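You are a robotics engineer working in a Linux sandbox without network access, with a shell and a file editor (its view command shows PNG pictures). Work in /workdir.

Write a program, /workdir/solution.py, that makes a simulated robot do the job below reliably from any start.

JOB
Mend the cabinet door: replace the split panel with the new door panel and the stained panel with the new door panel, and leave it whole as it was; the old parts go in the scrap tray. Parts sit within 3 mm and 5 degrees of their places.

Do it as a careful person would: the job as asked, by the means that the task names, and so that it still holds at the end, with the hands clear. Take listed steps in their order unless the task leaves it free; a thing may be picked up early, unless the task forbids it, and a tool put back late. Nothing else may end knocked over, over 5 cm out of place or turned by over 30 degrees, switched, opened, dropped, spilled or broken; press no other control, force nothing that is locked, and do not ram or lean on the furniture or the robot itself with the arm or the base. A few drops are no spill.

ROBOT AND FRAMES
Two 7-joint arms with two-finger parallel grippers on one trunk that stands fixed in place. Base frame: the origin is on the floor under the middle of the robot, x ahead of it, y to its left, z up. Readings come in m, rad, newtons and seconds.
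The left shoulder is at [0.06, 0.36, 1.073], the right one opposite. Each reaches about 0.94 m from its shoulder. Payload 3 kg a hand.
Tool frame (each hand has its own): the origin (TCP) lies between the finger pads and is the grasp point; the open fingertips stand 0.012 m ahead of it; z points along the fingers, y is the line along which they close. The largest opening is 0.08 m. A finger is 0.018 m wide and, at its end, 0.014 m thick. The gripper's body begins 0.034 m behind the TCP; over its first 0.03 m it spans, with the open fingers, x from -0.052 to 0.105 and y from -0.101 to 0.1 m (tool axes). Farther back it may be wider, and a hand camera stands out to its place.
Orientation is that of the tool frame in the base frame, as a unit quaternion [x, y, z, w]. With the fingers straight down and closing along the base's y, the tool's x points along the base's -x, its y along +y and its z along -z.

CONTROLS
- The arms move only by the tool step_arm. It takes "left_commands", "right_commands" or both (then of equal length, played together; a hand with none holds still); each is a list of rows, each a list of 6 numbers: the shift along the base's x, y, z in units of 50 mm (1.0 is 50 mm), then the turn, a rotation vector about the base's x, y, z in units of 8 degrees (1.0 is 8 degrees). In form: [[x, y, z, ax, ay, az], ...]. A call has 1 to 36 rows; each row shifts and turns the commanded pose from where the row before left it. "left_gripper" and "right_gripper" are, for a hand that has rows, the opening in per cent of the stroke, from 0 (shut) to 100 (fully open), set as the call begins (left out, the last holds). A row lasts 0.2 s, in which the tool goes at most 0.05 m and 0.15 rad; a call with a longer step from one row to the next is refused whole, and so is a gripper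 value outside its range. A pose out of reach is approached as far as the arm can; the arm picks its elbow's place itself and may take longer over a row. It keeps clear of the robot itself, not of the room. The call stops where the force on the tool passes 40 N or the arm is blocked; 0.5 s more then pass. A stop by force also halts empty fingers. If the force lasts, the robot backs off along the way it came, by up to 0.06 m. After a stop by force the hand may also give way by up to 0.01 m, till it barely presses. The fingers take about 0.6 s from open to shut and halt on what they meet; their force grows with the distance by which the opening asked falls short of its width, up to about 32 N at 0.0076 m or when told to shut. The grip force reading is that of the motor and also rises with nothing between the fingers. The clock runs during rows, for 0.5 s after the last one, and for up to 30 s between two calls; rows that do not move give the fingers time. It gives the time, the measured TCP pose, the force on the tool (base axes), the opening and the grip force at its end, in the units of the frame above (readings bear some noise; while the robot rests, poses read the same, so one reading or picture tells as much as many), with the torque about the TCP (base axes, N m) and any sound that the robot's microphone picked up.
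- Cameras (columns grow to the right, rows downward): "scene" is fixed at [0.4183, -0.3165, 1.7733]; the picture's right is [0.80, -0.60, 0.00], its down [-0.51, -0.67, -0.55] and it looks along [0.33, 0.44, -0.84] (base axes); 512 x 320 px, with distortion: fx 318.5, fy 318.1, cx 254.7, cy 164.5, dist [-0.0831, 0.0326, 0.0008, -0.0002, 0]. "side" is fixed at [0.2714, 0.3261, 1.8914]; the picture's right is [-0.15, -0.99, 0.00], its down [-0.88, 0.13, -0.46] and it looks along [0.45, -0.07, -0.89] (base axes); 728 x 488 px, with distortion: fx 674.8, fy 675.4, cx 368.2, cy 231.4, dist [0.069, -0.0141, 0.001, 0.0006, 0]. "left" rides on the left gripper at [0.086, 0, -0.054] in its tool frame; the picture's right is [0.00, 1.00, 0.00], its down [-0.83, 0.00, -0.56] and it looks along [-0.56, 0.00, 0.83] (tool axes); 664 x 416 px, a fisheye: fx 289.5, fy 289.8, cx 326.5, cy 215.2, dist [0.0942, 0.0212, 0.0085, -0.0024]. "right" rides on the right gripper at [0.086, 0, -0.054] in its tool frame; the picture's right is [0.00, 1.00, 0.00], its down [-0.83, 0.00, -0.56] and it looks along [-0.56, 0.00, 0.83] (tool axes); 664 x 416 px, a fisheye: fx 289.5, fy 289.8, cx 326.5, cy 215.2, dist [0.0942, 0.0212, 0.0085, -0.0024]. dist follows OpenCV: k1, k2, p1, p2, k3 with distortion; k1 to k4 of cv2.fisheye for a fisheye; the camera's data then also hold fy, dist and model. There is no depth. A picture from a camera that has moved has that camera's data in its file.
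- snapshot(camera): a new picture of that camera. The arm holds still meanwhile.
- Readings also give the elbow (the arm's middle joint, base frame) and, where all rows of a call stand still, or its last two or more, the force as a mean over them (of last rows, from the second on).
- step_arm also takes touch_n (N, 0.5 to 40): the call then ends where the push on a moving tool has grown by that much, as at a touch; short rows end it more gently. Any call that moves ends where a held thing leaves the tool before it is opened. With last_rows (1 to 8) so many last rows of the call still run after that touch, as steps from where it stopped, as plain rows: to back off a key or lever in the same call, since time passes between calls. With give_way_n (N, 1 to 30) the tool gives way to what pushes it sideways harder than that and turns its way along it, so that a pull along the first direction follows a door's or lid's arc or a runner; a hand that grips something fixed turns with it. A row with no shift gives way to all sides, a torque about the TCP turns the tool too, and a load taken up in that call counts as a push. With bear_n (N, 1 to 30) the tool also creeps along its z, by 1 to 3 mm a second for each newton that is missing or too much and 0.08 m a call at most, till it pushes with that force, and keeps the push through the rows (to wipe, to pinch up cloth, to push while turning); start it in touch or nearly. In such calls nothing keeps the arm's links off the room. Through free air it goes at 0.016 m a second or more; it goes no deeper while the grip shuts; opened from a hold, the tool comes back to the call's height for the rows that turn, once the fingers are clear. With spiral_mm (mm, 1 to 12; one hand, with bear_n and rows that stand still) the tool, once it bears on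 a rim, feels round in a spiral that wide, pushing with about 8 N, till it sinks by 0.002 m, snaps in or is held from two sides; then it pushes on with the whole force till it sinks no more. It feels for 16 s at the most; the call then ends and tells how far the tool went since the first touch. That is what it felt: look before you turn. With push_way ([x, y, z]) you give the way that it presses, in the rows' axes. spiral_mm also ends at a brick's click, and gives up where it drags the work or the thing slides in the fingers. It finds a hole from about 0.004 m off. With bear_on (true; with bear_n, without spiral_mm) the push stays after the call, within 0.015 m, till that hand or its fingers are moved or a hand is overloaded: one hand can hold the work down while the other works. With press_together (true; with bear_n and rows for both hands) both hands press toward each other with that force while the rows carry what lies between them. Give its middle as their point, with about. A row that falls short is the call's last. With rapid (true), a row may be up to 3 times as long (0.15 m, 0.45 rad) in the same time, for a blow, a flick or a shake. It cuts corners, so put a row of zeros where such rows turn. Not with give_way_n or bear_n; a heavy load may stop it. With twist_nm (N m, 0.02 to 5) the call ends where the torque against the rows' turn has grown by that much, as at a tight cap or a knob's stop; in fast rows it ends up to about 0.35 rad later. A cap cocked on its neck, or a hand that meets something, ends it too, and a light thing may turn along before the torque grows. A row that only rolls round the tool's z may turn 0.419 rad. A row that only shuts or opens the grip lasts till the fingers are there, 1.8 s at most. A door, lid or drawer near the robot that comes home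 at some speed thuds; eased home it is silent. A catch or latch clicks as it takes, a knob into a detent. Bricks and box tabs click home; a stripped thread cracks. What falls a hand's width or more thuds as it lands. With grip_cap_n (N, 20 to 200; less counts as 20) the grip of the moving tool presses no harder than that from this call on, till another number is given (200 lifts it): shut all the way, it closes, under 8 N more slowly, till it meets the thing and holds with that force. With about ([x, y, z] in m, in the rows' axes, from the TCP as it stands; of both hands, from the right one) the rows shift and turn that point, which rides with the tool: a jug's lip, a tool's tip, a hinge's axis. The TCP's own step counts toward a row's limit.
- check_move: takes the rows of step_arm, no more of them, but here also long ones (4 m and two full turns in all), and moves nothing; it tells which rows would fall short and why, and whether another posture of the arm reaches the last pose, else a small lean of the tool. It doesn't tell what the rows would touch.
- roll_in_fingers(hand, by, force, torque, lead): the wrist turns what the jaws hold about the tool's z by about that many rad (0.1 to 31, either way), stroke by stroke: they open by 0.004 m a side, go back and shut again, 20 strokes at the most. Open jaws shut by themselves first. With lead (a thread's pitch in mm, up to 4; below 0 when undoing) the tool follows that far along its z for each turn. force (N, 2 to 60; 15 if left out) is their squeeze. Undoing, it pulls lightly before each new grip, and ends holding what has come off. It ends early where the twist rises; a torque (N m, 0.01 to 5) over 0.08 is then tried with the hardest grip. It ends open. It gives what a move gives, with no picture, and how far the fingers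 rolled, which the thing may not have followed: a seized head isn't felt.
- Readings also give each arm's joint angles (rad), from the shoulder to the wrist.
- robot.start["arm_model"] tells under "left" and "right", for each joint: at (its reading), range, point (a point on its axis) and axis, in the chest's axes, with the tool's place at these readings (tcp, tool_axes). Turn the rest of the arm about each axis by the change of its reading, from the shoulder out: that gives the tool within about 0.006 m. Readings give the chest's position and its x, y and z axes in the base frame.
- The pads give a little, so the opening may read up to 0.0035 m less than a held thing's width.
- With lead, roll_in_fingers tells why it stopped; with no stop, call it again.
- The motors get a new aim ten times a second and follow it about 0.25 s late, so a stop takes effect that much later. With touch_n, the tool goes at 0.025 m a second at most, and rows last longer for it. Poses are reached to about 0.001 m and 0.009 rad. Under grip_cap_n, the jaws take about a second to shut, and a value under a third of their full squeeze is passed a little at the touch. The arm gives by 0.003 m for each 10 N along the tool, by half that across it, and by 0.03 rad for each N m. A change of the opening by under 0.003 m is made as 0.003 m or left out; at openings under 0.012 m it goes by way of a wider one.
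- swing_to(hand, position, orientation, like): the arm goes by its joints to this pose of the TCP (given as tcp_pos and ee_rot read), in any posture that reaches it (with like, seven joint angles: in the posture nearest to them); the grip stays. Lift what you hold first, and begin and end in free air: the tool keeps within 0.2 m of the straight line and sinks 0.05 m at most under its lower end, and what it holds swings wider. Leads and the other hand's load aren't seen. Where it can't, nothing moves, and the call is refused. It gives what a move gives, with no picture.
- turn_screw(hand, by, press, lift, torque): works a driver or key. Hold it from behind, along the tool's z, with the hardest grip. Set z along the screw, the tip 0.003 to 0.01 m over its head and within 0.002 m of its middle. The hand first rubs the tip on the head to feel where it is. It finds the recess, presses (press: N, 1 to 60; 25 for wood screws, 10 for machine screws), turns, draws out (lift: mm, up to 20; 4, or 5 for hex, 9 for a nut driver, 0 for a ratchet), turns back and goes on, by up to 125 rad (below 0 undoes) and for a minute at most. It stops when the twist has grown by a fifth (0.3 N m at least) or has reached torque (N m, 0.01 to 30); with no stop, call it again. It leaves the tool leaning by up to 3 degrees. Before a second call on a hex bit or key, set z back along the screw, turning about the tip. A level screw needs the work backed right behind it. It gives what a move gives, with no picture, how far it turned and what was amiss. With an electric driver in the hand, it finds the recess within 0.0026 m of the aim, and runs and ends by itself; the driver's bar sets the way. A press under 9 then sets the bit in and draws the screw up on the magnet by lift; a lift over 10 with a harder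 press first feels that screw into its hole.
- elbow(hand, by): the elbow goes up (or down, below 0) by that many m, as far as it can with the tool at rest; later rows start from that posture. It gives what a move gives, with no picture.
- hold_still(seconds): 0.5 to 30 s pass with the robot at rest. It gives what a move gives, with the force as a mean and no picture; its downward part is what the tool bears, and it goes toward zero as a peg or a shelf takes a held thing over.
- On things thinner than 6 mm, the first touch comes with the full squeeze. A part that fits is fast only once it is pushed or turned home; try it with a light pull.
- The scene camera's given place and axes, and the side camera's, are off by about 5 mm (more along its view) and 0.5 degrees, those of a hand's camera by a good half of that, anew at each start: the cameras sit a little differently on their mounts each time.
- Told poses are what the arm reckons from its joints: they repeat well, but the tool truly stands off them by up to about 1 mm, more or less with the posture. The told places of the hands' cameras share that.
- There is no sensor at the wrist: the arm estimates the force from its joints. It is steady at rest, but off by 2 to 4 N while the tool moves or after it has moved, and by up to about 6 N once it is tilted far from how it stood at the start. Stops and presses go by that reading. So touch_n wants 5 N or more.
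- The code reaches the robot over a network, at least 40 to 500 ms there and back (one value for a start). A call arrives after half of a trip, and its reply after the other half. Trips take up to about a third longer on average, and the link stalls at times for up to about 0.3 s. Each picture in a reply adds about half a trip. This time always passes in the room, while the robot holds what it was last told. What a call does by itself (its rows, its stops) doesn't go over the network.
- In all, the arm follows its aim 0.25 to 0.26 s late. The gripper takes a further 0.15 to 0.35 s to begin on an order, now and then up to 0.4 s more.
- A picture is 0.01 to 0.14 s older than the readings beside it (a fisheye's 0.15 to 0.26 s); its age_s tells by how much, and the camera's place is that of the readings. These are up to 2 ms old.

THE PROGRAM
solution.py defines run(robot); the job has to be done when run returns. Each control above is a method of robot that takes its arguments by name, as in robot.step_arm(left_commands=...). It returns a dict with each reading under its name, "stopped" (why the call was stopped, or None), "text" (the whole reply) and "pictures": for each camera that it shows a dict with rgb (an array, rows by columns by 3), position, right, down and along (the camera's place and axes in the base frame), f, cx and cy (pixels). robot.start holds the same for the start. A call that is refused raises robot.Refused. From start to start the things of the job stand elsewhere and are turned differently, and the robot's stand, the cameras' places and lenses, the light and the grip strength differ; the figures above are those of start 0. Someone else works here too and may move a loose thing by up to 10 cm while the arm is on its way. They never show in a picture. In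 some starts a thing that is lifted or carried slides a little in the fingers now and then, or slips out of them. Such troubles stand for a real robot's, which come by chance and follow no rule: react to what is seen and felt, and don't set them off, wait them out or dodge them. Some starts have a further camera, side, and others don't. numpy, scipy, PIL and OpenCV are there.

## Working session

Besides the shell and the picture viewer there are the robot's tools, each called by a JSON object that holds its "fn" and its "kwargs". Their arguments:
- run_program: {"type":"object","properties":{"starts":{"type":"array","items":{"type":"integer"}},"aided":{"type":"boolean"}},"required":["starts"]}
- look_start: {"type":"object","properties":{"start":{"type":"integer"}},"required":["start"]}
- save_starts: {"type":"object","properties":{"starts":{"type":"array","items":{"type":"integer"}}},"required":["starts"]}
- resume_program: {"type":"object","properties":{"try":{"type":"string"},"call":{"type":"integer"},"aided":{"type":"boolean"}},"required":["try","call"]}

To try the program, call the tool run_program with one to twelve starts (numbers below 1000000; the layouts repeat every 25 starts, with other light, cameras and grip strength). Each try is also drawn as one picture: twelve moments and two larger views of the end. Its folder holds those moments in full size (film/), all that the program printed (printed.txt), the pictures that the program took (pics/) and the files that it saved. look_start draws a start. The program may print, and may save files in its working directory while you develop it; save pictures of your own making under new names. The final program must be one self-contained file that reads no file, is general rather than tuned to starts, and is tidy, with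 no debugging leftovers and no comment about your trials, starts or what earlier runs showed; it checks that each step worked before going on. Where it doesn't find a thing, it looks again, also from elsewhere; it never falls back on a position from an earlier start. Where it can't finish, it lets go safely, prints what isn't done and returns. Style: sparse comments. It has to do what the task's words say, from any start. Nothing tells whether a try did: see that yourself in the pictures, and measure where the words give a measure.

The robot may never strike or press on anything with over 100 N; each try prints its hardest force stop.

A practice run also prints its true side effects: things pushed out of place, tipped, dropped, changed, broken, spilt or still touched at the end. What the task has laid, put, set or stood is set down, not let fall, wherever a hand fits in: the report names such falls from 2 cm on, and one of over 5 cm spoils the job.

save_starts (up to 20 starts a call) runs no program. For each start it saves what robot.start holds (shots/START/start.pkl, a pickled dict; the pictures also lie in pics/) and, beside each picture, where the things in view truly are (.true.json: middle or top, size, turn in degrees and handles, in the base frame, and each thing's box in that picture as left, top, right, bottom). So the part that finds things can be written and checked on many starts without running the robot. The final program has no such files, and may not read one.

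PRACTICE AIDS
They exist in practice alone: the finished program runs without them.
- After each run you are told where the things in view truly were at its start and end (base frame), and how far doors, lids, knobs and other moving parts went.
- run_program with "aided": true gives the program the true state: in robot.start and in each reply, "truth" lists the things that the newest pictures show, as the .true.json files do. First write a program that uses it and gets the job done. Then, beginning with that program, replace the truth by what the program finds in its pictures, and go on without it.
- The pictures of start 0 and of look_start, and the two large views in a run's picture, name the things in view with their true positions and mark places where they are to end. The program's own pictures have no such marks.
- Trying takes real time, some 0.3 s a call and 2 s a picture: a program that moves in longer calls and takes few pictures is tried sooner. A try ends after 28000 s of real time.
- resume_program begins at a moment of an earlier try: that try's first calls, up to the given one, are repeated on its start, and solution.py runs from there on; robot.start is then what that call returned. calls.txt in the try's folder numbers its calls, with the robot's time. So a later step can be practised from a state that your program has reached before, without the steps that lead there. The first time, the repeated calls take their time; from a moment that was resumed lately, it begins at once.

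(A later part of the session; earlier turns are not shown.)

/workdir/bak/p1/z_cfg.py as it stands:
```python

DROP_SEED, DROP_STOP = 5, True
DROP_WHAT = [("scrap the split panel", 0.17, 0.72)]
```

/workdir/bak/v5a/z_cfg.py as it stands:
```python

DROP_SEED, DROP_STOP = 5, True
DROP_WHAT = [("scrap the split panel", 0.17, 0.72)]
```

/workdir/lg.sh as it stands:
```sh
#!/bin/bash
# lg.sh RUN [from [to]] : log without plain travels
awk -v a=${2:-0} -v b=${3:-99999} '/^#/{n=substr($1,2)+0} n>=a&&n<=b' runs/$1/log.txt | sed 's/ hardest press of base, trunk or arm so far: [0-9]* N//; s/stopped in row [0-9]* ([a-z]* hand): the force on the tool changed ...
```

```bash
cd /workdir; cat src/d_scene.py src/c_arm.py
```

```text
# ---------------------------------------------------------------- the bench as seen

ALONG = turn("z", -90) @ DOWN
MOUNT_SPREAD = (3, 3, 4, 0.4, 0.4, 0.4)


def share(tally):
    matched, seen = np.sum(tally, 0)
    return matched / (seen + 10)


def best_fit(thing, poses, fitter, enough=1.0):
    """Fit a thing from each of some poses, and leave it where the fit scored best. Gives that score."""
    best = 0, thing.pose
    for tried, thing.pose in enumerate(poses, 1):
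        best = max(best, (fitter(), thing.pose), key=lambda found: found[0])
        if best[0] > enough - 0.002 * tried:
            break
    score, thing.pose = best
    return score


class Scene:
    """What stands on the bench, kept up to date from pictures, and the moves among it."""

    def __init__(self, robot):
        self.cell = Cell(robot)
        self.arm, self.eye = self.cell.left, self.cell.right
        self.door = np.eye(4)
        self.frame = Thing(FRAME, np.eye(4))
        self.rail = Thing(RAIL, RAIL_SEAT, self.frame)
        self.pegs = [Thing(PEG, seat, self.frame) for seat in PEG_SEATS]
        self.panels = [Thing(PANEL, seat, self.frame) for seat in PANEL_SEATS]
        self.jig = Thing(JIG, np.eye(4), self.frame)
        self.things = [self.frame, self.jig, self.rail, *self.pegs, *self.panels]
        self.tray, self.stand = Thing(TRAY, np.eye(4)), Thing(STAND, np.eye(4))
        self.spares = [Thing(PANEL, seat, self.stand) for seat in STAND_SEATS]
        self.heading = Thing([], np.eye(4))  # Turns as the rail does, whose two ends look alike.
        self.held, self.held_gap, self.blocked, self.leeway, self.blemishes = None, 0, [], 0.004, {}
        self.clutter = self.beyond = np.zeros((0, 3))

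    @property
    def bench(self):
        return level(self.door) @ shift(z=TABLE_Z)

    def without(self, *things):
        return [t for t in self.things if t not in things]

    # Moving

    def room_at(self, tool, gap, ignore=()):
        """The gap between the scene and the hand at a pose."""
        return room(self.arm.body(tool, gap), self.without(self.held, *ignore) + [Thing(BENCH, self.bench)])

    def room_for(self, part, pose):
        return room([Thing(part.solids, pose)], self.without(part))

    def clear_height(self, part, pose, margin=0.02):
        """How far a part has to rise from a pose to be clear of everything."""
        return next((z for z in np.arange(margin, 0.25, 0.005) if self.room_for(part, raised(pose, z)) > margin), 0.25)

    def porch(self, *ends):
        """A low pose close to the door, for a load on its way between the door's top and the bench in front."""
        part, (low, high) = self.held, sorted(ends, key=lambda T: T[2, 3])
        (x, y, _), (over, _, _) = (carry(inv(self.bench) @ T, part.local[:3, 3]) for T in (low, high))
        if x > -0.06 or abs(y) > 0.2 or abs(over) > 0.02:
            return []
        way = (shift(*-0.035 * self.bench[:3, 0]) @ raised(high, -z) for z in np.arange(0, high[2, 3] - low[2, 3], 0.01))
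        return list(takewhile(lambda T: self.room_at(T, self.arm.gap) > 0.016
                              and self.room_for(part, raised(T, -0.02) @ part.local) > 0.011, way))[-1:]

    def go(self, goal, opening=None):
        """Take the hand and its load to a goal, by the lowest way that is clear."""
        for pose in self.porch(self.arm.aim, goal) if self.held else []:
            self.go(pose)
        arm, start = self.arm, self.arm.aim

        def spare(tool):
            hand = self.room_at(tool, max(arm.gap, opening or 0))
            return min(hand, self.room_for(self.held, tool @ self.held.local) - 0.01) if self.held else hand

        def clear(first, last):
            poses = arm.route(first, [last])
            between = (blend(a, b, k) for a, b in zip(poses, poses[1:])
                       for k in np.linspace(0, 1, int(np.dot(apart(a, b), (70, 0.15))) + 2))
            return all(spare(T) > min([0.015] + [gap - 0.002 + 0.2 * apart(T, end)[0] for gap, end in ends]) for T in between)

        path, ends = [goal], [(spare(T), T) for T in (start, goal)]
        if not clear(start, goal):
            for z in np.arange(max(start[2, 3], goal[2, 3]), max(start[2, 3], goal[2, 3], 1.12) + 0.001, 0.015):
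                path = [raised(start, z - start[2, 3]), raised(goal, z - goal[2, 3]), goal]
                if clear(*path[:2]):
                    break
            if any(self.room_at(blend(path[1], goal, k), opening or arm.gap) < -0.002 for k in np.linspace(0, 1, 12)):
                raise Miss("the hand has no clear way down")
        arrived = arm.travel(*path, opening=opening)
        if not arrived:
            arm.back_off()
        self.check_grip()
        if not arrived:
            raise Miss("the arm did not get where it was sent")

    def realign(self, goal, opening=None):
        """Go to a goal unless the hand is about there."""
        distance, angle = apart(self.arm.aim, goal)
        if distance > 0.012 or angle > 10:
            self.go(goal, opening)

    def work_with(self, arm):
        if arm is not self.arm:
            self.go(self.arm.park, 0.08)
            self.arm, self.eye = arm, self.arm

    def check_grip(self):
        part = self.held
        if part and self.arm.gap < 0.003:
            self.lose(part)
            raise Miss("a part slipped out of the fingers")
        if part and part.solids is PANEL and self.arm.gap < 0.008 < self.held_gap:
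            part.local = shift(z=0.025) @ part.local  # It has slid till it hangs by its thin rim.
            self.held_gap = self.arm.gap

    def release(self, part, base=None):
        part.rest_on(base)
        self.heading.rest_on(None)
        self.held = None

    def lose(self, part):
        self.release(part)
        self.things = self.without(part)

    # Seeing

    def door_pairs(self, views):
        return [(v, t) for v in views for t in [self.frame] + [self.rail] * (self.rail.base is self.frame)]

    def look(self):
        """A picture from the working hand, with the door's pose refreshed from it."""
        view = self.arm.look()
        self.frame.pose = self.door
        fit(self.door_pairs([view]), {self.frame: (0.8, 0.8, 0.4, 0, 0.1, 0.1)}, self.things, (4, 3, 2))
        return view

    def look_at_front(self, y=0.0, distance=0.12):
        self.go(self.door @ shift(-distance, y, 0.16) @ turn("y", -30) @ DOWN, 0.08)
        return self.look()

    def find_door(self):
        spots = mesh((0.55, 0.91, 25), (-0.1, 0.65, 51), (0.78, 0.9, 9))
        for x, y, yaw in (0.55, 0.3, 0), (0.45, 0.15, 0), (0.45, 0.45, 0), (0.5, 0.3, -25):
            if self.arm.swing(shift(x, y, 1.08) @ turn("z", yaw) @ DOWN):
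                view = self.arm.look()
                for self.frame.pose in search([view], [], DOOR_PATTERN, spots, turns(range(-30, 31, 10)), (15, 15, 15, 0, 0, 10)):
                    tally = fit(self.door_pairs([view]), {self.frame: (15, 15, 15, 0, 0, 3)}, self.things, (16, 12, 8, 5, 3, 2))
                    if share(tally) > 0.55:
                        return view
        raise Trouble("the door was not found")

    def calibrate(self):
        """Fit the door and the cameras' mounts to views from several sides."""
        arm, eye = self.arm, self.eye
        eye.swing(eye.park)
        views = [self.find_door()]
        for place in (shift(-0.12, 0, 0.16) @ turn("y", -30) @ DOWN, shift(-0.05, -0.08, 0.17) @ turn("z", 70) @ DOWN,
                      shift(0, 0, 0.17) @ ALONG, shift(-0.05, 0.08, 0.17) @ turn("z", -70) @ DOWN, None):
            pairs = self.door_pairs(views) + [(views[0], finger) for finger in views[0].hands[:2]]
            tally = fit(pairs, {self.frame: (8, 8, 8, 0, 0, 2), arm.mount: MOUNT_SPREAD}, self.things, (14, 10, 6, 4, 3, 2))
            self.door = self.frame.pose
            if place is not None:
                self.go(self.door @ place)
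                views.append(arm.look())
        note('calib', round(share(tally), 2))
        if share(tally) < 0.6:
            raise Miss("the door does not look as it should")
        views.append(eye.look())
        fit([(views[-1], t) for t in [self.frame, self.rail] + views[-1].hands[:2]], {eye.mount: MOUNT_SPREAD},
            self.things, (16, 12, 8, 5, 3, 2))
        return views

    def riders(self, thing):
        return [thing] + [t for t in self.spares if t.base is thing]

    def match(self, thing, views, spread=(8, 8, 0.5, 0, 0, 6)):
        """Fit a thing from where it is thought to be (spread in base axes); how well its outline bears that out."""
        base, foot, riders = thing.base, Thing([], shift(*thing.pose[:3, 3])), self.riders(thing)
        thing.rest_on(foot)
        tally = fit([(v, t) for v in views for t in riders], {foot: spread}, self.without(*riders) + riders, (12, 8, 5, 3, 2, 2))
        thing.rest_on(base)
        return share(tally)

    def berths(self, part):
        """Poses that a dropped part may have fallen into, where its colour alone does not give it away."""
        door = self.frame.pose
        if part.solids is PEG:
            return [door @ PEG_SEATS[self.pegs.index(part)] @ shift(-out) for out in (0, 0.005, 0.01, 0.015)]
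        if part.solids is RAIL:
            return [raised(door @ RAIL_SEAT, z) for z in (0, 0.02, 0.04)]
        poses = [raised(door @ seat, z) for seat, z in product(PANEL_SEATS, (0, 0.05, 0.1))]
        poses += [self.stand.pose @ seat @ shift(y=y) for seat, y in product(STAND_SEATS, (-0.015, 0, 0.015))]
        return [pose for pose in poses if room([Thing(PANEL, pose)], [t for t in self.without(part) if t.solids is PANEL]) > 0]

    def recognise(self, panel, views):
        """How well the views show an old panel's own blemish where the panel is thought to be."""
        return max(resemblance(blemish(view, panel), self.blemishes[panel]) for view in views)

    def within_tray(self, panel):
        return panel is not self.held and (abs(carry(inv(self.tray.pose), panel.pose[:3, 3])) < (0.06, 0.08, 0.04)).all()

    def locate(self, thing, views):
        """Search the views for a thing. False leaves its pose as it was."""
        before, others = thing.pose, self.without(*self.riders(thing))
        pattern, rotations, spread, twists = next(how for solids, *how in SEARCHES if solids is thing.solids)
        step, floor, tumbles = spread[0] / 1000, self.bench[2, 3], spread[2] > 0
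        spots = lattice(np.arange(0.52, 0.94, step), np.arange(-0.25, 0.85, step),
                        floor + (np.arange(0.006, 0.21, step) if tumbles else 0))
        if thing.solids is PEG:
            drops = cast(np.array([0, 0, 1000]), unit(spots - [0, 0, 1000]), [t for t in others if t.solids in (JIG, TRAY, STAND)])[0]
            spots[:, 2] = np.maximum(floor, 1000 - drops) + PEG_REST
        if thing.solids is PANEL:
            spots = spots[(spots[:, 2] < floor + 0.065) | (gaps(others, spots) < 0.05)]
        bench = Thing(BENCH, self.bench)
        guesses = [pose @ twist for pose in search(views, others + [bench], pattern, spots, rotations, spread, floor) for twist in twists]
        guesses += self.berths(thing) if thing not in (self.tray, self.stand) else []

        def fitter():
            score = self.match(thing, views, (8, 8, 8, 8, 8, 8) if tumbles else (8, 8, 0.5, 0, 0, 6))
            if thing in self.panels and self.recognise(thing, views) < 0.88:
                score *= 0 if self.within_tray(thing) else 0.82
            mistaken = any(apart(t.pose, thing.pose)[0] < 0.01 for t in others if t.solids is thing.solids)
            return 0 if mistaken or tumbles and room([thing], [self.jig, bench]) < -0.005 else score

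        score = best_fit(thing, guesses, fitter)
        note('locate', thing.solids[0].colour, len(views), round(score, 2), mm(thing.pose))
        found = score > (0.66 if tumbles else 0.55)
        if not found:
            thing.pose = before
        return found

    def hunt(self, thing):
        """Look for a thing from one place after another, beginning where it was last seen."""
        last = np.clip(carry(inv(self.bench), thing.pose[:3, 3])[1], -0.25, 0.3)
        self.things, views = self.without(*self.riders(thing)), []
        for x, y, yaw in [(-0.1, last, 0), (-0.08, last - 0.1, 70), (-0.05, last + 0.05, -80), (0.05, 0.8 * last, -90),
                          (-0.1, 0.28, 0), (0.03, 0.3, -90), (-0.1, 0, 0), (0.03, -0.12, -90), (-0.1, -0.28, 0)]:
            self.go(self.bench @ shift(x, y, 0.3) @ turn("z", yaw) @ DOWN, None if self.held else 0.08)
            views.append(self.look())
            if (len(views) > 2 or thing.solids not in (RAIL, PANEL)) and self.locate(thing, views):
                self.things += self.riders(thing)
                return self.map_clutter(views)
        raise Trouble("a part is nowhere to be seen")

    def map_clutter(self, views):
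        """Note where the bench ends, and where something unknown stands on it."""
        across = np.arange(-0.8, 0.8, 0.015)
        spots = carry(self.bench, lattice(np.arange(BENCH_EDGE + 0.02, 0.4, 0.015), across, 0)).reshape(-1, len(across), 3)
        exposed, bare = np.zeros((2, *spots.shape[:2]), bool)
        for view in views:
            pixels = view.project(spots)
            u, v = np.moveaxis(np.clip(pixels.round(), 0, view.size - 1).astype(int), -1, 0)
            exposed |= view.covers(pixels) & np.isinf(minimum_filter(view.backdrop(self.things)[0], 7)[v // 3, u // 3])
            bare |= view.covers(pixels) & (view.map("bench")[v, u] > 0.3)
        beyond = bare.sum(0) < 0.25 * exposed.sum(0)
        self.beyond = spots[:, beyond].reshape(-1, 3)
        self.clutter = np.concatenate([spots[exposed & ~bare & ~beyond] + [0, 0, z] for z in (0.006, 0.04, 0.08)])

    def find(self, thing):
        if thing not in self.things:
            self.hunt(thing)

    def approach(self, thing, hover):
        """Go to hover(), a pose and an opening that depend on the thing, till a picture from there confirms the thing."""
        for _ in range(4):
            before = thing.pose
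            self.go(*hover())
            view = self.look()
            score = 1 if thing is self.frame else self.match(thing, [view])
            distance, angle = apart(before, thing.pose)
            note('match', thing.solids[0].colour, round(score, 2), round(distance * 1000, 1), round(angle, 1))
            if score < 0.58:
                self.hunt(thing)
            elif distance < 0.008 and angle < 9:
                self.realign(*hover())
                return view
        raise Miss("a part does not stay where it was seen")

    def survey(self, attempt):
        """Find the door, the stand and the tray."""
        self.things = self.without(self.tray, *self.riders(self.stand))
        views = self.calibrate()
        self.go(self.bench @ shift(-0.05, 0.29, 0.29) @ DOWN)
        above_stand = self.look()
        for thing, seen_in, side in (self.stand, [views[0], above_stand], 0.3), (self.tray, [views[0], views[3], views[-1]], -0.35):
            thing.pose = self.bench @ shift(y=side)
            if self.locate(thing, seen_in):
                self.things += self.riders(thing)
            self.find(thing)

    def gauge(self, views):
        """Measure how the held part sits in the fingers; how well the last view bears that out."""
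        part, start, tool = self.held, self.held.pose, self.arm.pose
        if part.solids is PEG:
            spread, guesses = (3, 0.4, 3, 0, 6, 0.7), lattice(0, (0, 0.003), (0, -12, 12))
        else:
            pinched = abs(part.local[1, :3]) > 0.7
            spread = np.r_[np.where(pinched, 0.3, 6), np.where(pinched, 5, 0.4)]
            guesses = lattice(np.linspace(-0.056, 0.056, 9), (0, 0.01, -0.01, 0.02), (0, -8, 8, -20, 20, -35, 35))
        poses = [tool @ shift(aside, 0, out) @ turn("y", tip) @ inv(tool) @ start
                 for aside, out, tip in sorted(guesses, key=lambda g: np.dot(abs(g), (1, 0.5, 0.001)))]
        score = best_fit(part, poses, lambda: share(fit([(v, part) for v in views], {part: spread}, self.things, (7, 5, 3, 2, 2))[-1:]), 0.75)
        note('gauge', round(score, 2), mm(inv(start) @ part.pose))
        if score < 0.4:
            part.pose = start
        return score >= 0.4

    def inspect(self, attempt):
        """Measure the held part against the door, with the other hand's camera in front. True if it was made out."""
        _, along, height = carry(inv(self.door), self.held.pose[:3, 3])
        y, yaw = (-0.28, 50) if on_its_side(self.arm.pose) else (-0.12 if along > -0.05 else along - 0.17, 25)
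        place = shift(-0.18, y - 0.03 * (attempt % 2), height + 0.115) @ turn("z", yaw) @ turn("y", -35) @ DOWN
        self.eye.travel(level(self.door) @ place)
        views = [self.look(), self.eye.look()]
        self.eye.travel(self.eye.park)
        self.arm.update()
        self.check_grip()
        self.arm.pose = views[0].tool
        fit([(views[1], t) for t in [self.frame] + views[1].hands[:2]], {self.eye.mount: (1.5, 1.5, 1.5, 0.3, 0.3, 0.3)}, self.things)
        return self.gauge(views)


# ---------------------------------------------------------------- arms

UNTWISTED = [0, -0.3, 0, 2.3, 0, 1.1, 0]


def on_its_side(tool):
    return abs(tool[2, 1]) > 0.9


def hanging(tool):
    """The pose from which a hand comes on to its side by a plain pitch, which bends the wrist the right way."""
    return shift(*tool[:3, 3]) @ turn("y", 90 * on_its_side(tool)) @ shift(*-tool[:3, 3]) @ tool


class Arm:
    def __init__(self, cell, name, side):
        self.cell, self.name, self.side = cell, name, side
        self.update()
        self.aim = self.pose
        self.mount, self.gain = Thing([], np.eye(4)), None
        self.shoulder = np.array([0.06, side * 0.36, 1.073])
        self.limit = -0.3 if side > 0 else -0.05  # Farther across, it would meet the other arm.
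        self.park = shift(0.36, side * 0.26, 1.12) @ turn("z", -side * 20) @ turn("y", -20) @ DOWN

    def update(self):
        position, quaternion, gap, force = (np.array(self.cell.reply[f"{self.name}_{key}"], float)
                                            for key in ("tcp_pos", "ee_rot", "finger_gap", "contact_force"))
        self.pose, self.gap, self.force = shift(*position), float(gap), force
        self.pose[:3, :3] = Rotation.from_quat(quaternion).as_matrix()

    def posture(self, tool):
        """How far the wrist is from the shoulder, and the last joint's angle, at a tool pose."""
        x, y, z = carry(inv(hanging(tool)), self.shoulder)
        return np.hypot(np.hypot(x, y) - 0.088, z + 0.207), (self.side * np.degrees(np.arctan2(y, x)) + 225) % 360 - 225

    def body(self, tool, gap):
        """The hand and the wrist at a tool pose."""
        wrist = tool @ shift(z=-0.207) @ turn("z", self.side * self.posture(tool)[1]) @ turn("x", 180)
        return hand_things(tool, gap) + [Thing(WRIST, wrist)]

    def reaches(self, tool, stretch=0.7):
        distance, angle = self.posture(tool)
        return distance < stretch and -195 < angle < 108 and hanging(tool)[2, 2] < 0.1 and self.side * tool[1, 3] > self.limit

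    def route(self, start, goals):
        """The poses from start on, with long turns split so that the wrist keeps off its stop."""
        poses = [start]
        for goal in goals:
            last = poses[-1]
            swing = self.side * (self.posture(goal)[1] - self.posture(last)[1])
            pitched = on_its_side(last) != on_its_side(goal)
            if pitched and on_its_side(last):
                poses.append(hanging(last))
            if abs(swing) > 120:
                poses.append(blend(hanging(last) @ turn("z", -swing / 2), hanging(goal) @ turn("z", swing / 2), 0.5))
            if pitched and on_its_side(goal):
                poses.append(hanging(goal))
            poses.append(goal)
        return poses

    def rows(self, start, goal, pace):
        way = goal[:3, 3] - start[:3, 3]
        spin = Rotation.from_matrix(goal[:3, :3] @ start[:3, :3].T).as_rotvec()
        need = max(np.linalg.norm(way) / pace, np.linalg.norm(spin) / 0.13, 1e-6)
        shares = np.ones(int(np.ceil(need - 1e-9)))
        if pace > 0.01 and need > 1.5:
            shares = np.r_[0.4, np.ones(int(np.ceil(need - 0.6))), 0.4]
        return np.outer(shares / shares.sum(), np.r_[way / 0.05, np.degrees(spin) / 8])

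    def move(self, *goals, pace=0.04, opening=None, wait=0, **options):
        """Go through the goals at pace m a row. True if nothing stopped the arm."""
        poses = self.route(self.aim, goals)
        rows = np.concatenate([self.rows(a, b, pace) for a, b in zip(poses, poses[1:])] + [np.zeros((wait, 6))])
        if opening is not None:
            options[f"{self.name}_gripper"] = float(np.clip(opening / 0.08 * 100, 0, 100))
        for part in np.array_split(rows, (len(rows) + 35) // 36):
            reply = self.cell.call("step_arm", **{f"{self.name}_commands": part.tolist()}, **options)
            self.update()
            if reply["stopped"]:
                self.aim = self.pose
                return False
        self.aim = poses[-1]
        return True

    def travel(self, *goals, **options):
        """A move through free air. True if it arrived."""
        for _ in range(3):
            if not self.move(*goals, wait=1, **options):
                return False
            distance, angle = apart(self.pose, self.aim)
            if np.linalg.norm(self.force) > 12:
                return False
            if distance < 0.0015 and angle < 0.6:
                self.aim = blend(self.aim, self.pose, 0.5)
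                return True
            self.aim, goals = self.pose, goals[-1:]
        return distance < 0.004 and angle < 2

    def swing(self, goal):
        """Go to a goal high over the bench by the joints, so that the arm arrives untwisted."""
        with suppress(Trouble):
            self.cell.call("swing_to", hand=self.name, position=goal[:3, 3].tolist(), like=UNTWISTED,
                           orientation=Rotation.from_matrix(goal[:3, :3]).as_quat().tolist())
            self.update()
            self.aim = self.pose
        return self.travel(goal, opening=0.08)

    def back_off(self):
        """Leave a place where the arm was held up, and unbend a wrist that has gone over backwards."""
        backwards = self.cell.reply[f"{self.name}_joint angles"][5] < -0.5
        self.move(raised(self.aim, 0.03), pace=0.01)
        if backwards:
            ahead, facing = shift(0.55, self.shoulder[1], 1.04), shift(*-self.pose[:3, 3]) @ level(self.pose @ DOWN) @ DOWN
            for goal in shift(0.54 - self.pose[0, 3], 0, 0.03) @ self.pose, ahead @ turn("y", -45) @ facing, ahead @ facing:
                self.aim = self.pose
                self.move(goal, pace=0.02)

    def heard(self, sound):
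        return any(sound in line for line in self.cell.reply["text"].splitlines() if line.startswith("heard"))

    def grip(self, opening):
        self.move(opening=opening, wait=4)
        return self.gap

    def look(self):
        picture = self.cell.call("snapshot", camera=self.name)["pictures"][self.name]
        other = self.cell.right if self is self.cell.left else self.cell.left
        view = View(picture, self.mount, self.gap, hand_things(other.pose, other.gap), self.gain)
        self.pose = view.tool
        if self.gain is None:
            self.gain = view.gain
        return view


class Cell:
    def __init__(self, robot):
        self.robot, self.reply = robot, robot.start
        self.left, self.right = Arm(self, "left", 1), Arm(self, "right", -1)

    def call(self, control, **arguments):
        try:
            self.reply = {**self.reply, **getattr(self.robot, control)(**arguments)}
        except self.robot.Refused as refusal:
            raise Trouble(f"the robot refused a call ({refusal})")
        return self.reply
```

View /workdir/runs/076_start16/film.png

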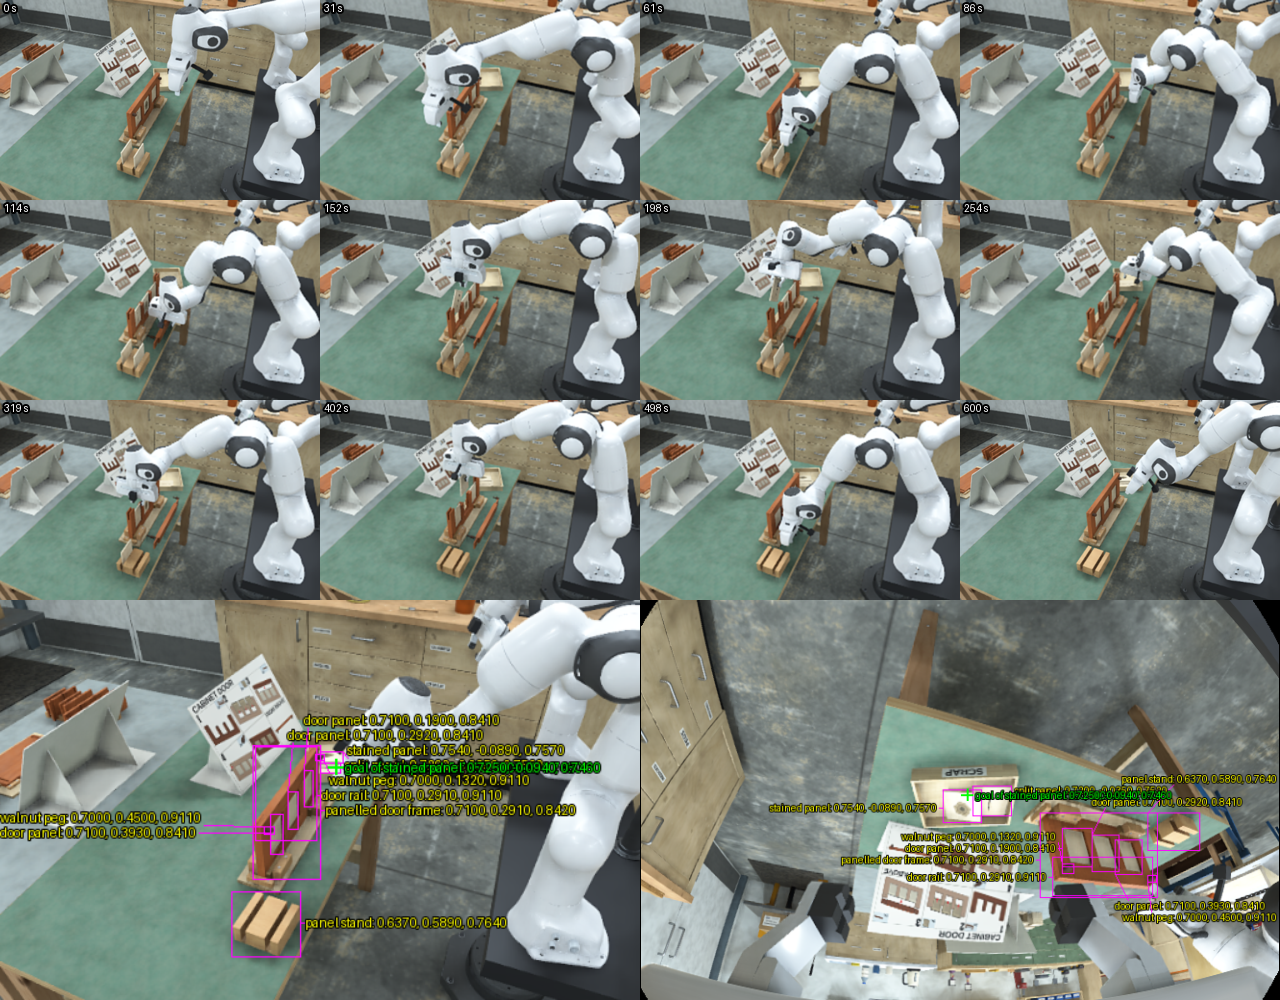

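```bash
cd /workdir; ./lg.sh 076_start19 222 268 | head -70; cat src/z_cfg.py src/z_drop.py
```

```text
locate pale 3 0.82 [634.2 349.7 752. 72.7 59.7 -58.3]
locate drag left 4 4 [ -0. 0. -10.5 -0. 0. -80. ] [634.2 349.7 739.2 0. 0. -87.8] [604.2 349.7 739.2 0. 0. -87.8]
#227 565s move<travel<drag l [0.6357, 0.3503, 0.783] F [0.7, -1.0, -0.1] g 0.04
#228 567s move<drag<retrieve l [0.6357, 0.3503, 0.7749] F [0.7, -0.3, 0.4] g 0.04 TOUCH
#229 569s move<drag<retrieve l [0.6277, 0.3498, 0.7716] F [0.9, -1.7, -0.1] g 0.04 stopped in row 6 (left hand) the force on the tool passed its limit at 40 N (the readin
#230 570s move<travel<drag l [0.628, 0.3497, 0.8222] F [0.1, -0.8, -1.7] g 0.04
locate drag left 3 3 [ -0. 0. -10.5 0. 0. 100. ] [623.8 349.4 739.2 0. 0. 90.1] [603.8 349.4 739.2 0. 0. 90.1]
#234 587s move<travel<drag l [0.6246, 0.3489, 0.7794] F [0.3, -2.0, 0.7] g 0.04
#235 590s move<drag<retrieve l [0.6239, 0.349, 0.7706] F [1.4, -1.2, 0.9] g 0.04 TOUCH
#236 592s move<drag<retrieve l [0.6061, 0.3499, 0.768] F [2.8, 0.3, 6.1] g 0.04
#237 594s move<travel<drag l [0.6041, 0.3498, 0.8138] F [-0.1, -1.7, -1.7] g 0.04
#238 595s move<travel<drag l [0.6063, 0.35, 0.8181] F [0.6, -0.7, -2.1] g 0.04
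locate drag left 6 6 [ -0. 0. -10.5 0. 0. 120. ] [615.4 350.5 739.2 0. 0. 89.9] [565.4 350.5 739.2 0. 0. 44.9]
#242 605s move<travel<drag l [0.6143, 0.3505, 0.7771] F [0.3, -0.6, -0.7] g 0.04
#243 607s move<drag<retrieve l [0.6146, 0.3506, 0.7707] F [-0.2, -0.9, 0.8] g 0.04 TOUCH
#244 611s move<drag<retrieve l [0.5682, 0.3504, 0.7639] F [3.8, -1.6, 10.6] g 0.0403
#245 613s move<travel<drag l [0.5654, 0.3508, 0.8095] F [-0.8, -0.6, -2.0] g 0.04
#246 614s move<travel<drag l [0.5689, 0.3499, 0.8139] F [0.7, -0.3, -2.8] g 0.04
locate drag left 4 4 [ -0. 0. -10.5 -0. -0. -140. ] [596. 345.3 739.2 0. 0. 84.6] [566. 345.3 739.2 0. 0. 39.6]
#250 626s move<travel<drag l [0.5941, 0.3462, 0.7764] F [0.4, -0.3, 0.1] g 0.04
#251 629s move<drag<retrieve l [0.5948, 0.3463, 0.7643] F [0.6, -0.4, -0.4] g 0.04 TOUCH
#252 632s move<drag<retrieve l [0.5676, 0.3447, 0.7642] F [1.6, -1.5, 10.5] g 0.0397
#253 634s move<travel<drag l [0.5652, 0.3452, 0.8099] F [0.3, 0.0, -2.0] g 0.04
#254 635s move<travel<drag l [0.5675, 0.3447, 0.8139] F [-0.4, -0.3, -1.9] g 0.04
locate brink left 18 [531.5 328.1 746.2 54.5 88.5 88.5] [ 0. 12. -37.5 11.8 -11.8 89.4]
#257 647s move<take_at_brink<retrieve l [0.5308, 0.3283, 0.7462] F [0.5, 0.9, -1.8] g 0.0339
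#258 649s move<grip<take_at_brink l [0.5307, 0.3283, 0.7462] F [0.6, 0.9, -1.9] g 0.0112
#259 653s move<shove<take_at_brink l [0.5293, 0.3288, 0.8568] F [2.7, 3.2, -3.5] g 0.0112
match red 0.82 1.2 0.4
lane 0.012
#262 661s move<carry_low<scrap l [0.594, 0.3523, 0.8479] F [0.8, -0.3, 0.7] g 0.0112
#263 664s move<travel<carry_low l [0.5942, 0.2377, 0.8478] F [0.3, 0.3, -1.2] g 0.0112
#264 664s move<travel<carry_low l [0.5956, 0.2373, 0.8465] F [0.0, -0.3, 0.3] g 0.0112
#265 667s move<travel<go l [0.5955, 0.1114, 0.9152] F [-0.9, -0.5, -0.3] g 0.0 stopped in row 9 (left hand) the held thing left the tool
#266 668s move<back_off<go l [0.595, 0.1114, 0.945] F [1.3, 0.3, -1.1] g 0.0 heard thud, thud
MISS scrap a part slipped out of the fingers
locate tray not in it

DROP_SEED, DROP_STOP = 7, False
DROP_WHAT = [("scrap the split panel", 0.17, 0.85), ("scrap the stained panel", 0.17, 0.75)]


# ---- development only: let a part fall somewhere on its way, and end after that step
class _Done(BaseException): pass
def run(robot):
    J = Job(robot)
    rng = np.random.default_rng(int(np.asarray(robot.start['pictures']['left']['rgb'], int).sum()) % 100000 + DROP_SEED)
    what = DROP_WHAT[rng.integers(len(DROP_WHAT))]
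    name, lo, hi = what
    S = dict(left=rng.uniform(lo, hi), done=False, step=None)
    call = Cell.call
    def dropping(self, control, **a):
        rows = a.get('left_commands')
        if S['done'] or rows is None or not J.held or S['step'] != name: return call(self, control, **a)
        d = np.cumsum(np.linalg.norm(np.array(rows)[:, :3], axis=1) * 0.05)
        if d[-1] < S['left']:
            S['left'] -= d[-1]; return call(self, control, **a)
        k = int(np.searchsorted(d, S['left'])); S['done'] = True
        if k: call(self, control, left_commands=rows[:k])
        rest = (rows[k:k + 3] + [[0] * 6] * 3)[:4]
        r = call(self, control, left_commands=rest, left_gripper=(J.held_gap + 0.008) / 0.08 * 100)
        r = call(self, control, left_commands=[[0] * 6] * 4, left_gripper=0)
        note('DROP', name, r['left_tcp_pos'], r['left_finger_gap'])
        r['stopped'] = 'lost'
        return r
    Cell.call = dropping
    steps = J.steps
    def wrapped():
        out = []
        for n, f, *a in steps():
            if S['step'] is None and DROP_STOP and out and out[-1][0] == name: break
            out.append((n, f, *a))
        names = {(f.__name__, *map(id, a)): n for n, f, *a in out}
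        persist = J.persist
        def p(f, *a):
            S['step'] = names.get((f.__name__, *map(id, a))); return persist(f, *a)
        J.persist = p
        return out
    J.steps = wrapped
    J.mend()
```

```bash
cd /workdir; ./lg.sh 076_start14 73 113 | head -60
```

```text
DROP scrap the split panel [0.6004, 0.3397, 0.8841] 0.0
#74 166s move<back_off<go l [0.5994, 0.3397, 0.9146] F [0.5, -1.6, -2.7] g 0.0
MISS scrap a part slipped out of the fingers
locate tray not in it
locate pale 3 0.8 [599.2 470.2 763.9 -64.5 89.2 102.6]
match pale 0.91 2.6 0.1
MISS scrap there is no room to tip a panel up
#89 208s move<back_off<go l [0.5443, 0.4731, 0.8572] F [1.1, -0.8, -3.7] g 0.0339
#90 209s move<back_off<go l [0.5405, 0.4731, 0.888] F [2.1, -0.5, -1.9] g 0.0339
#91 212s move<back_off<go l [0.5507, 0.3608, 1.04] F [1.4, -0.1, -0.6] g 0.0339
#92 214s move<back_off<go l [0.5499, 0.3598, 1.0403] F [0.6, -0.1, -2.4] g 0.0339
MISS scrap the arm did not get where it was sent
#96 224s move<back_off<go l [0.5231, 0.4659, 0.8569] F [0.9, -0.1, -1.7] g 0.0339
MISS scrap the arm did not get where it was sent
#100 230s move<back_off<go l [0.5236, 0.4695, 0.8686] F [2.2, -0.2, -2.8] g 0.0339
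MISS scrap the arm did not get where it was sent
#104 236s move<back_off<go l [0.5233, 0.4714, 0.8753] F [1.6, -0.2, -1.5] g 0.0339
MISS scrap the arm did not get where it was sent
#108 243s move<back_off<go l [0.5235, 0.4724, 0.8806] F [1.9, 1.1, -0.9] g 0.0339
MISS scrap the arm did not get where it was sent
#112 249s move<back_off<go l [0.5227, 0.4729, 0.8824] F [1.5, 0.4, -2.3] g 0.0339
MISS scrap the arm did not get where it was sent
MISS waits the arm did not get where it was sent
```

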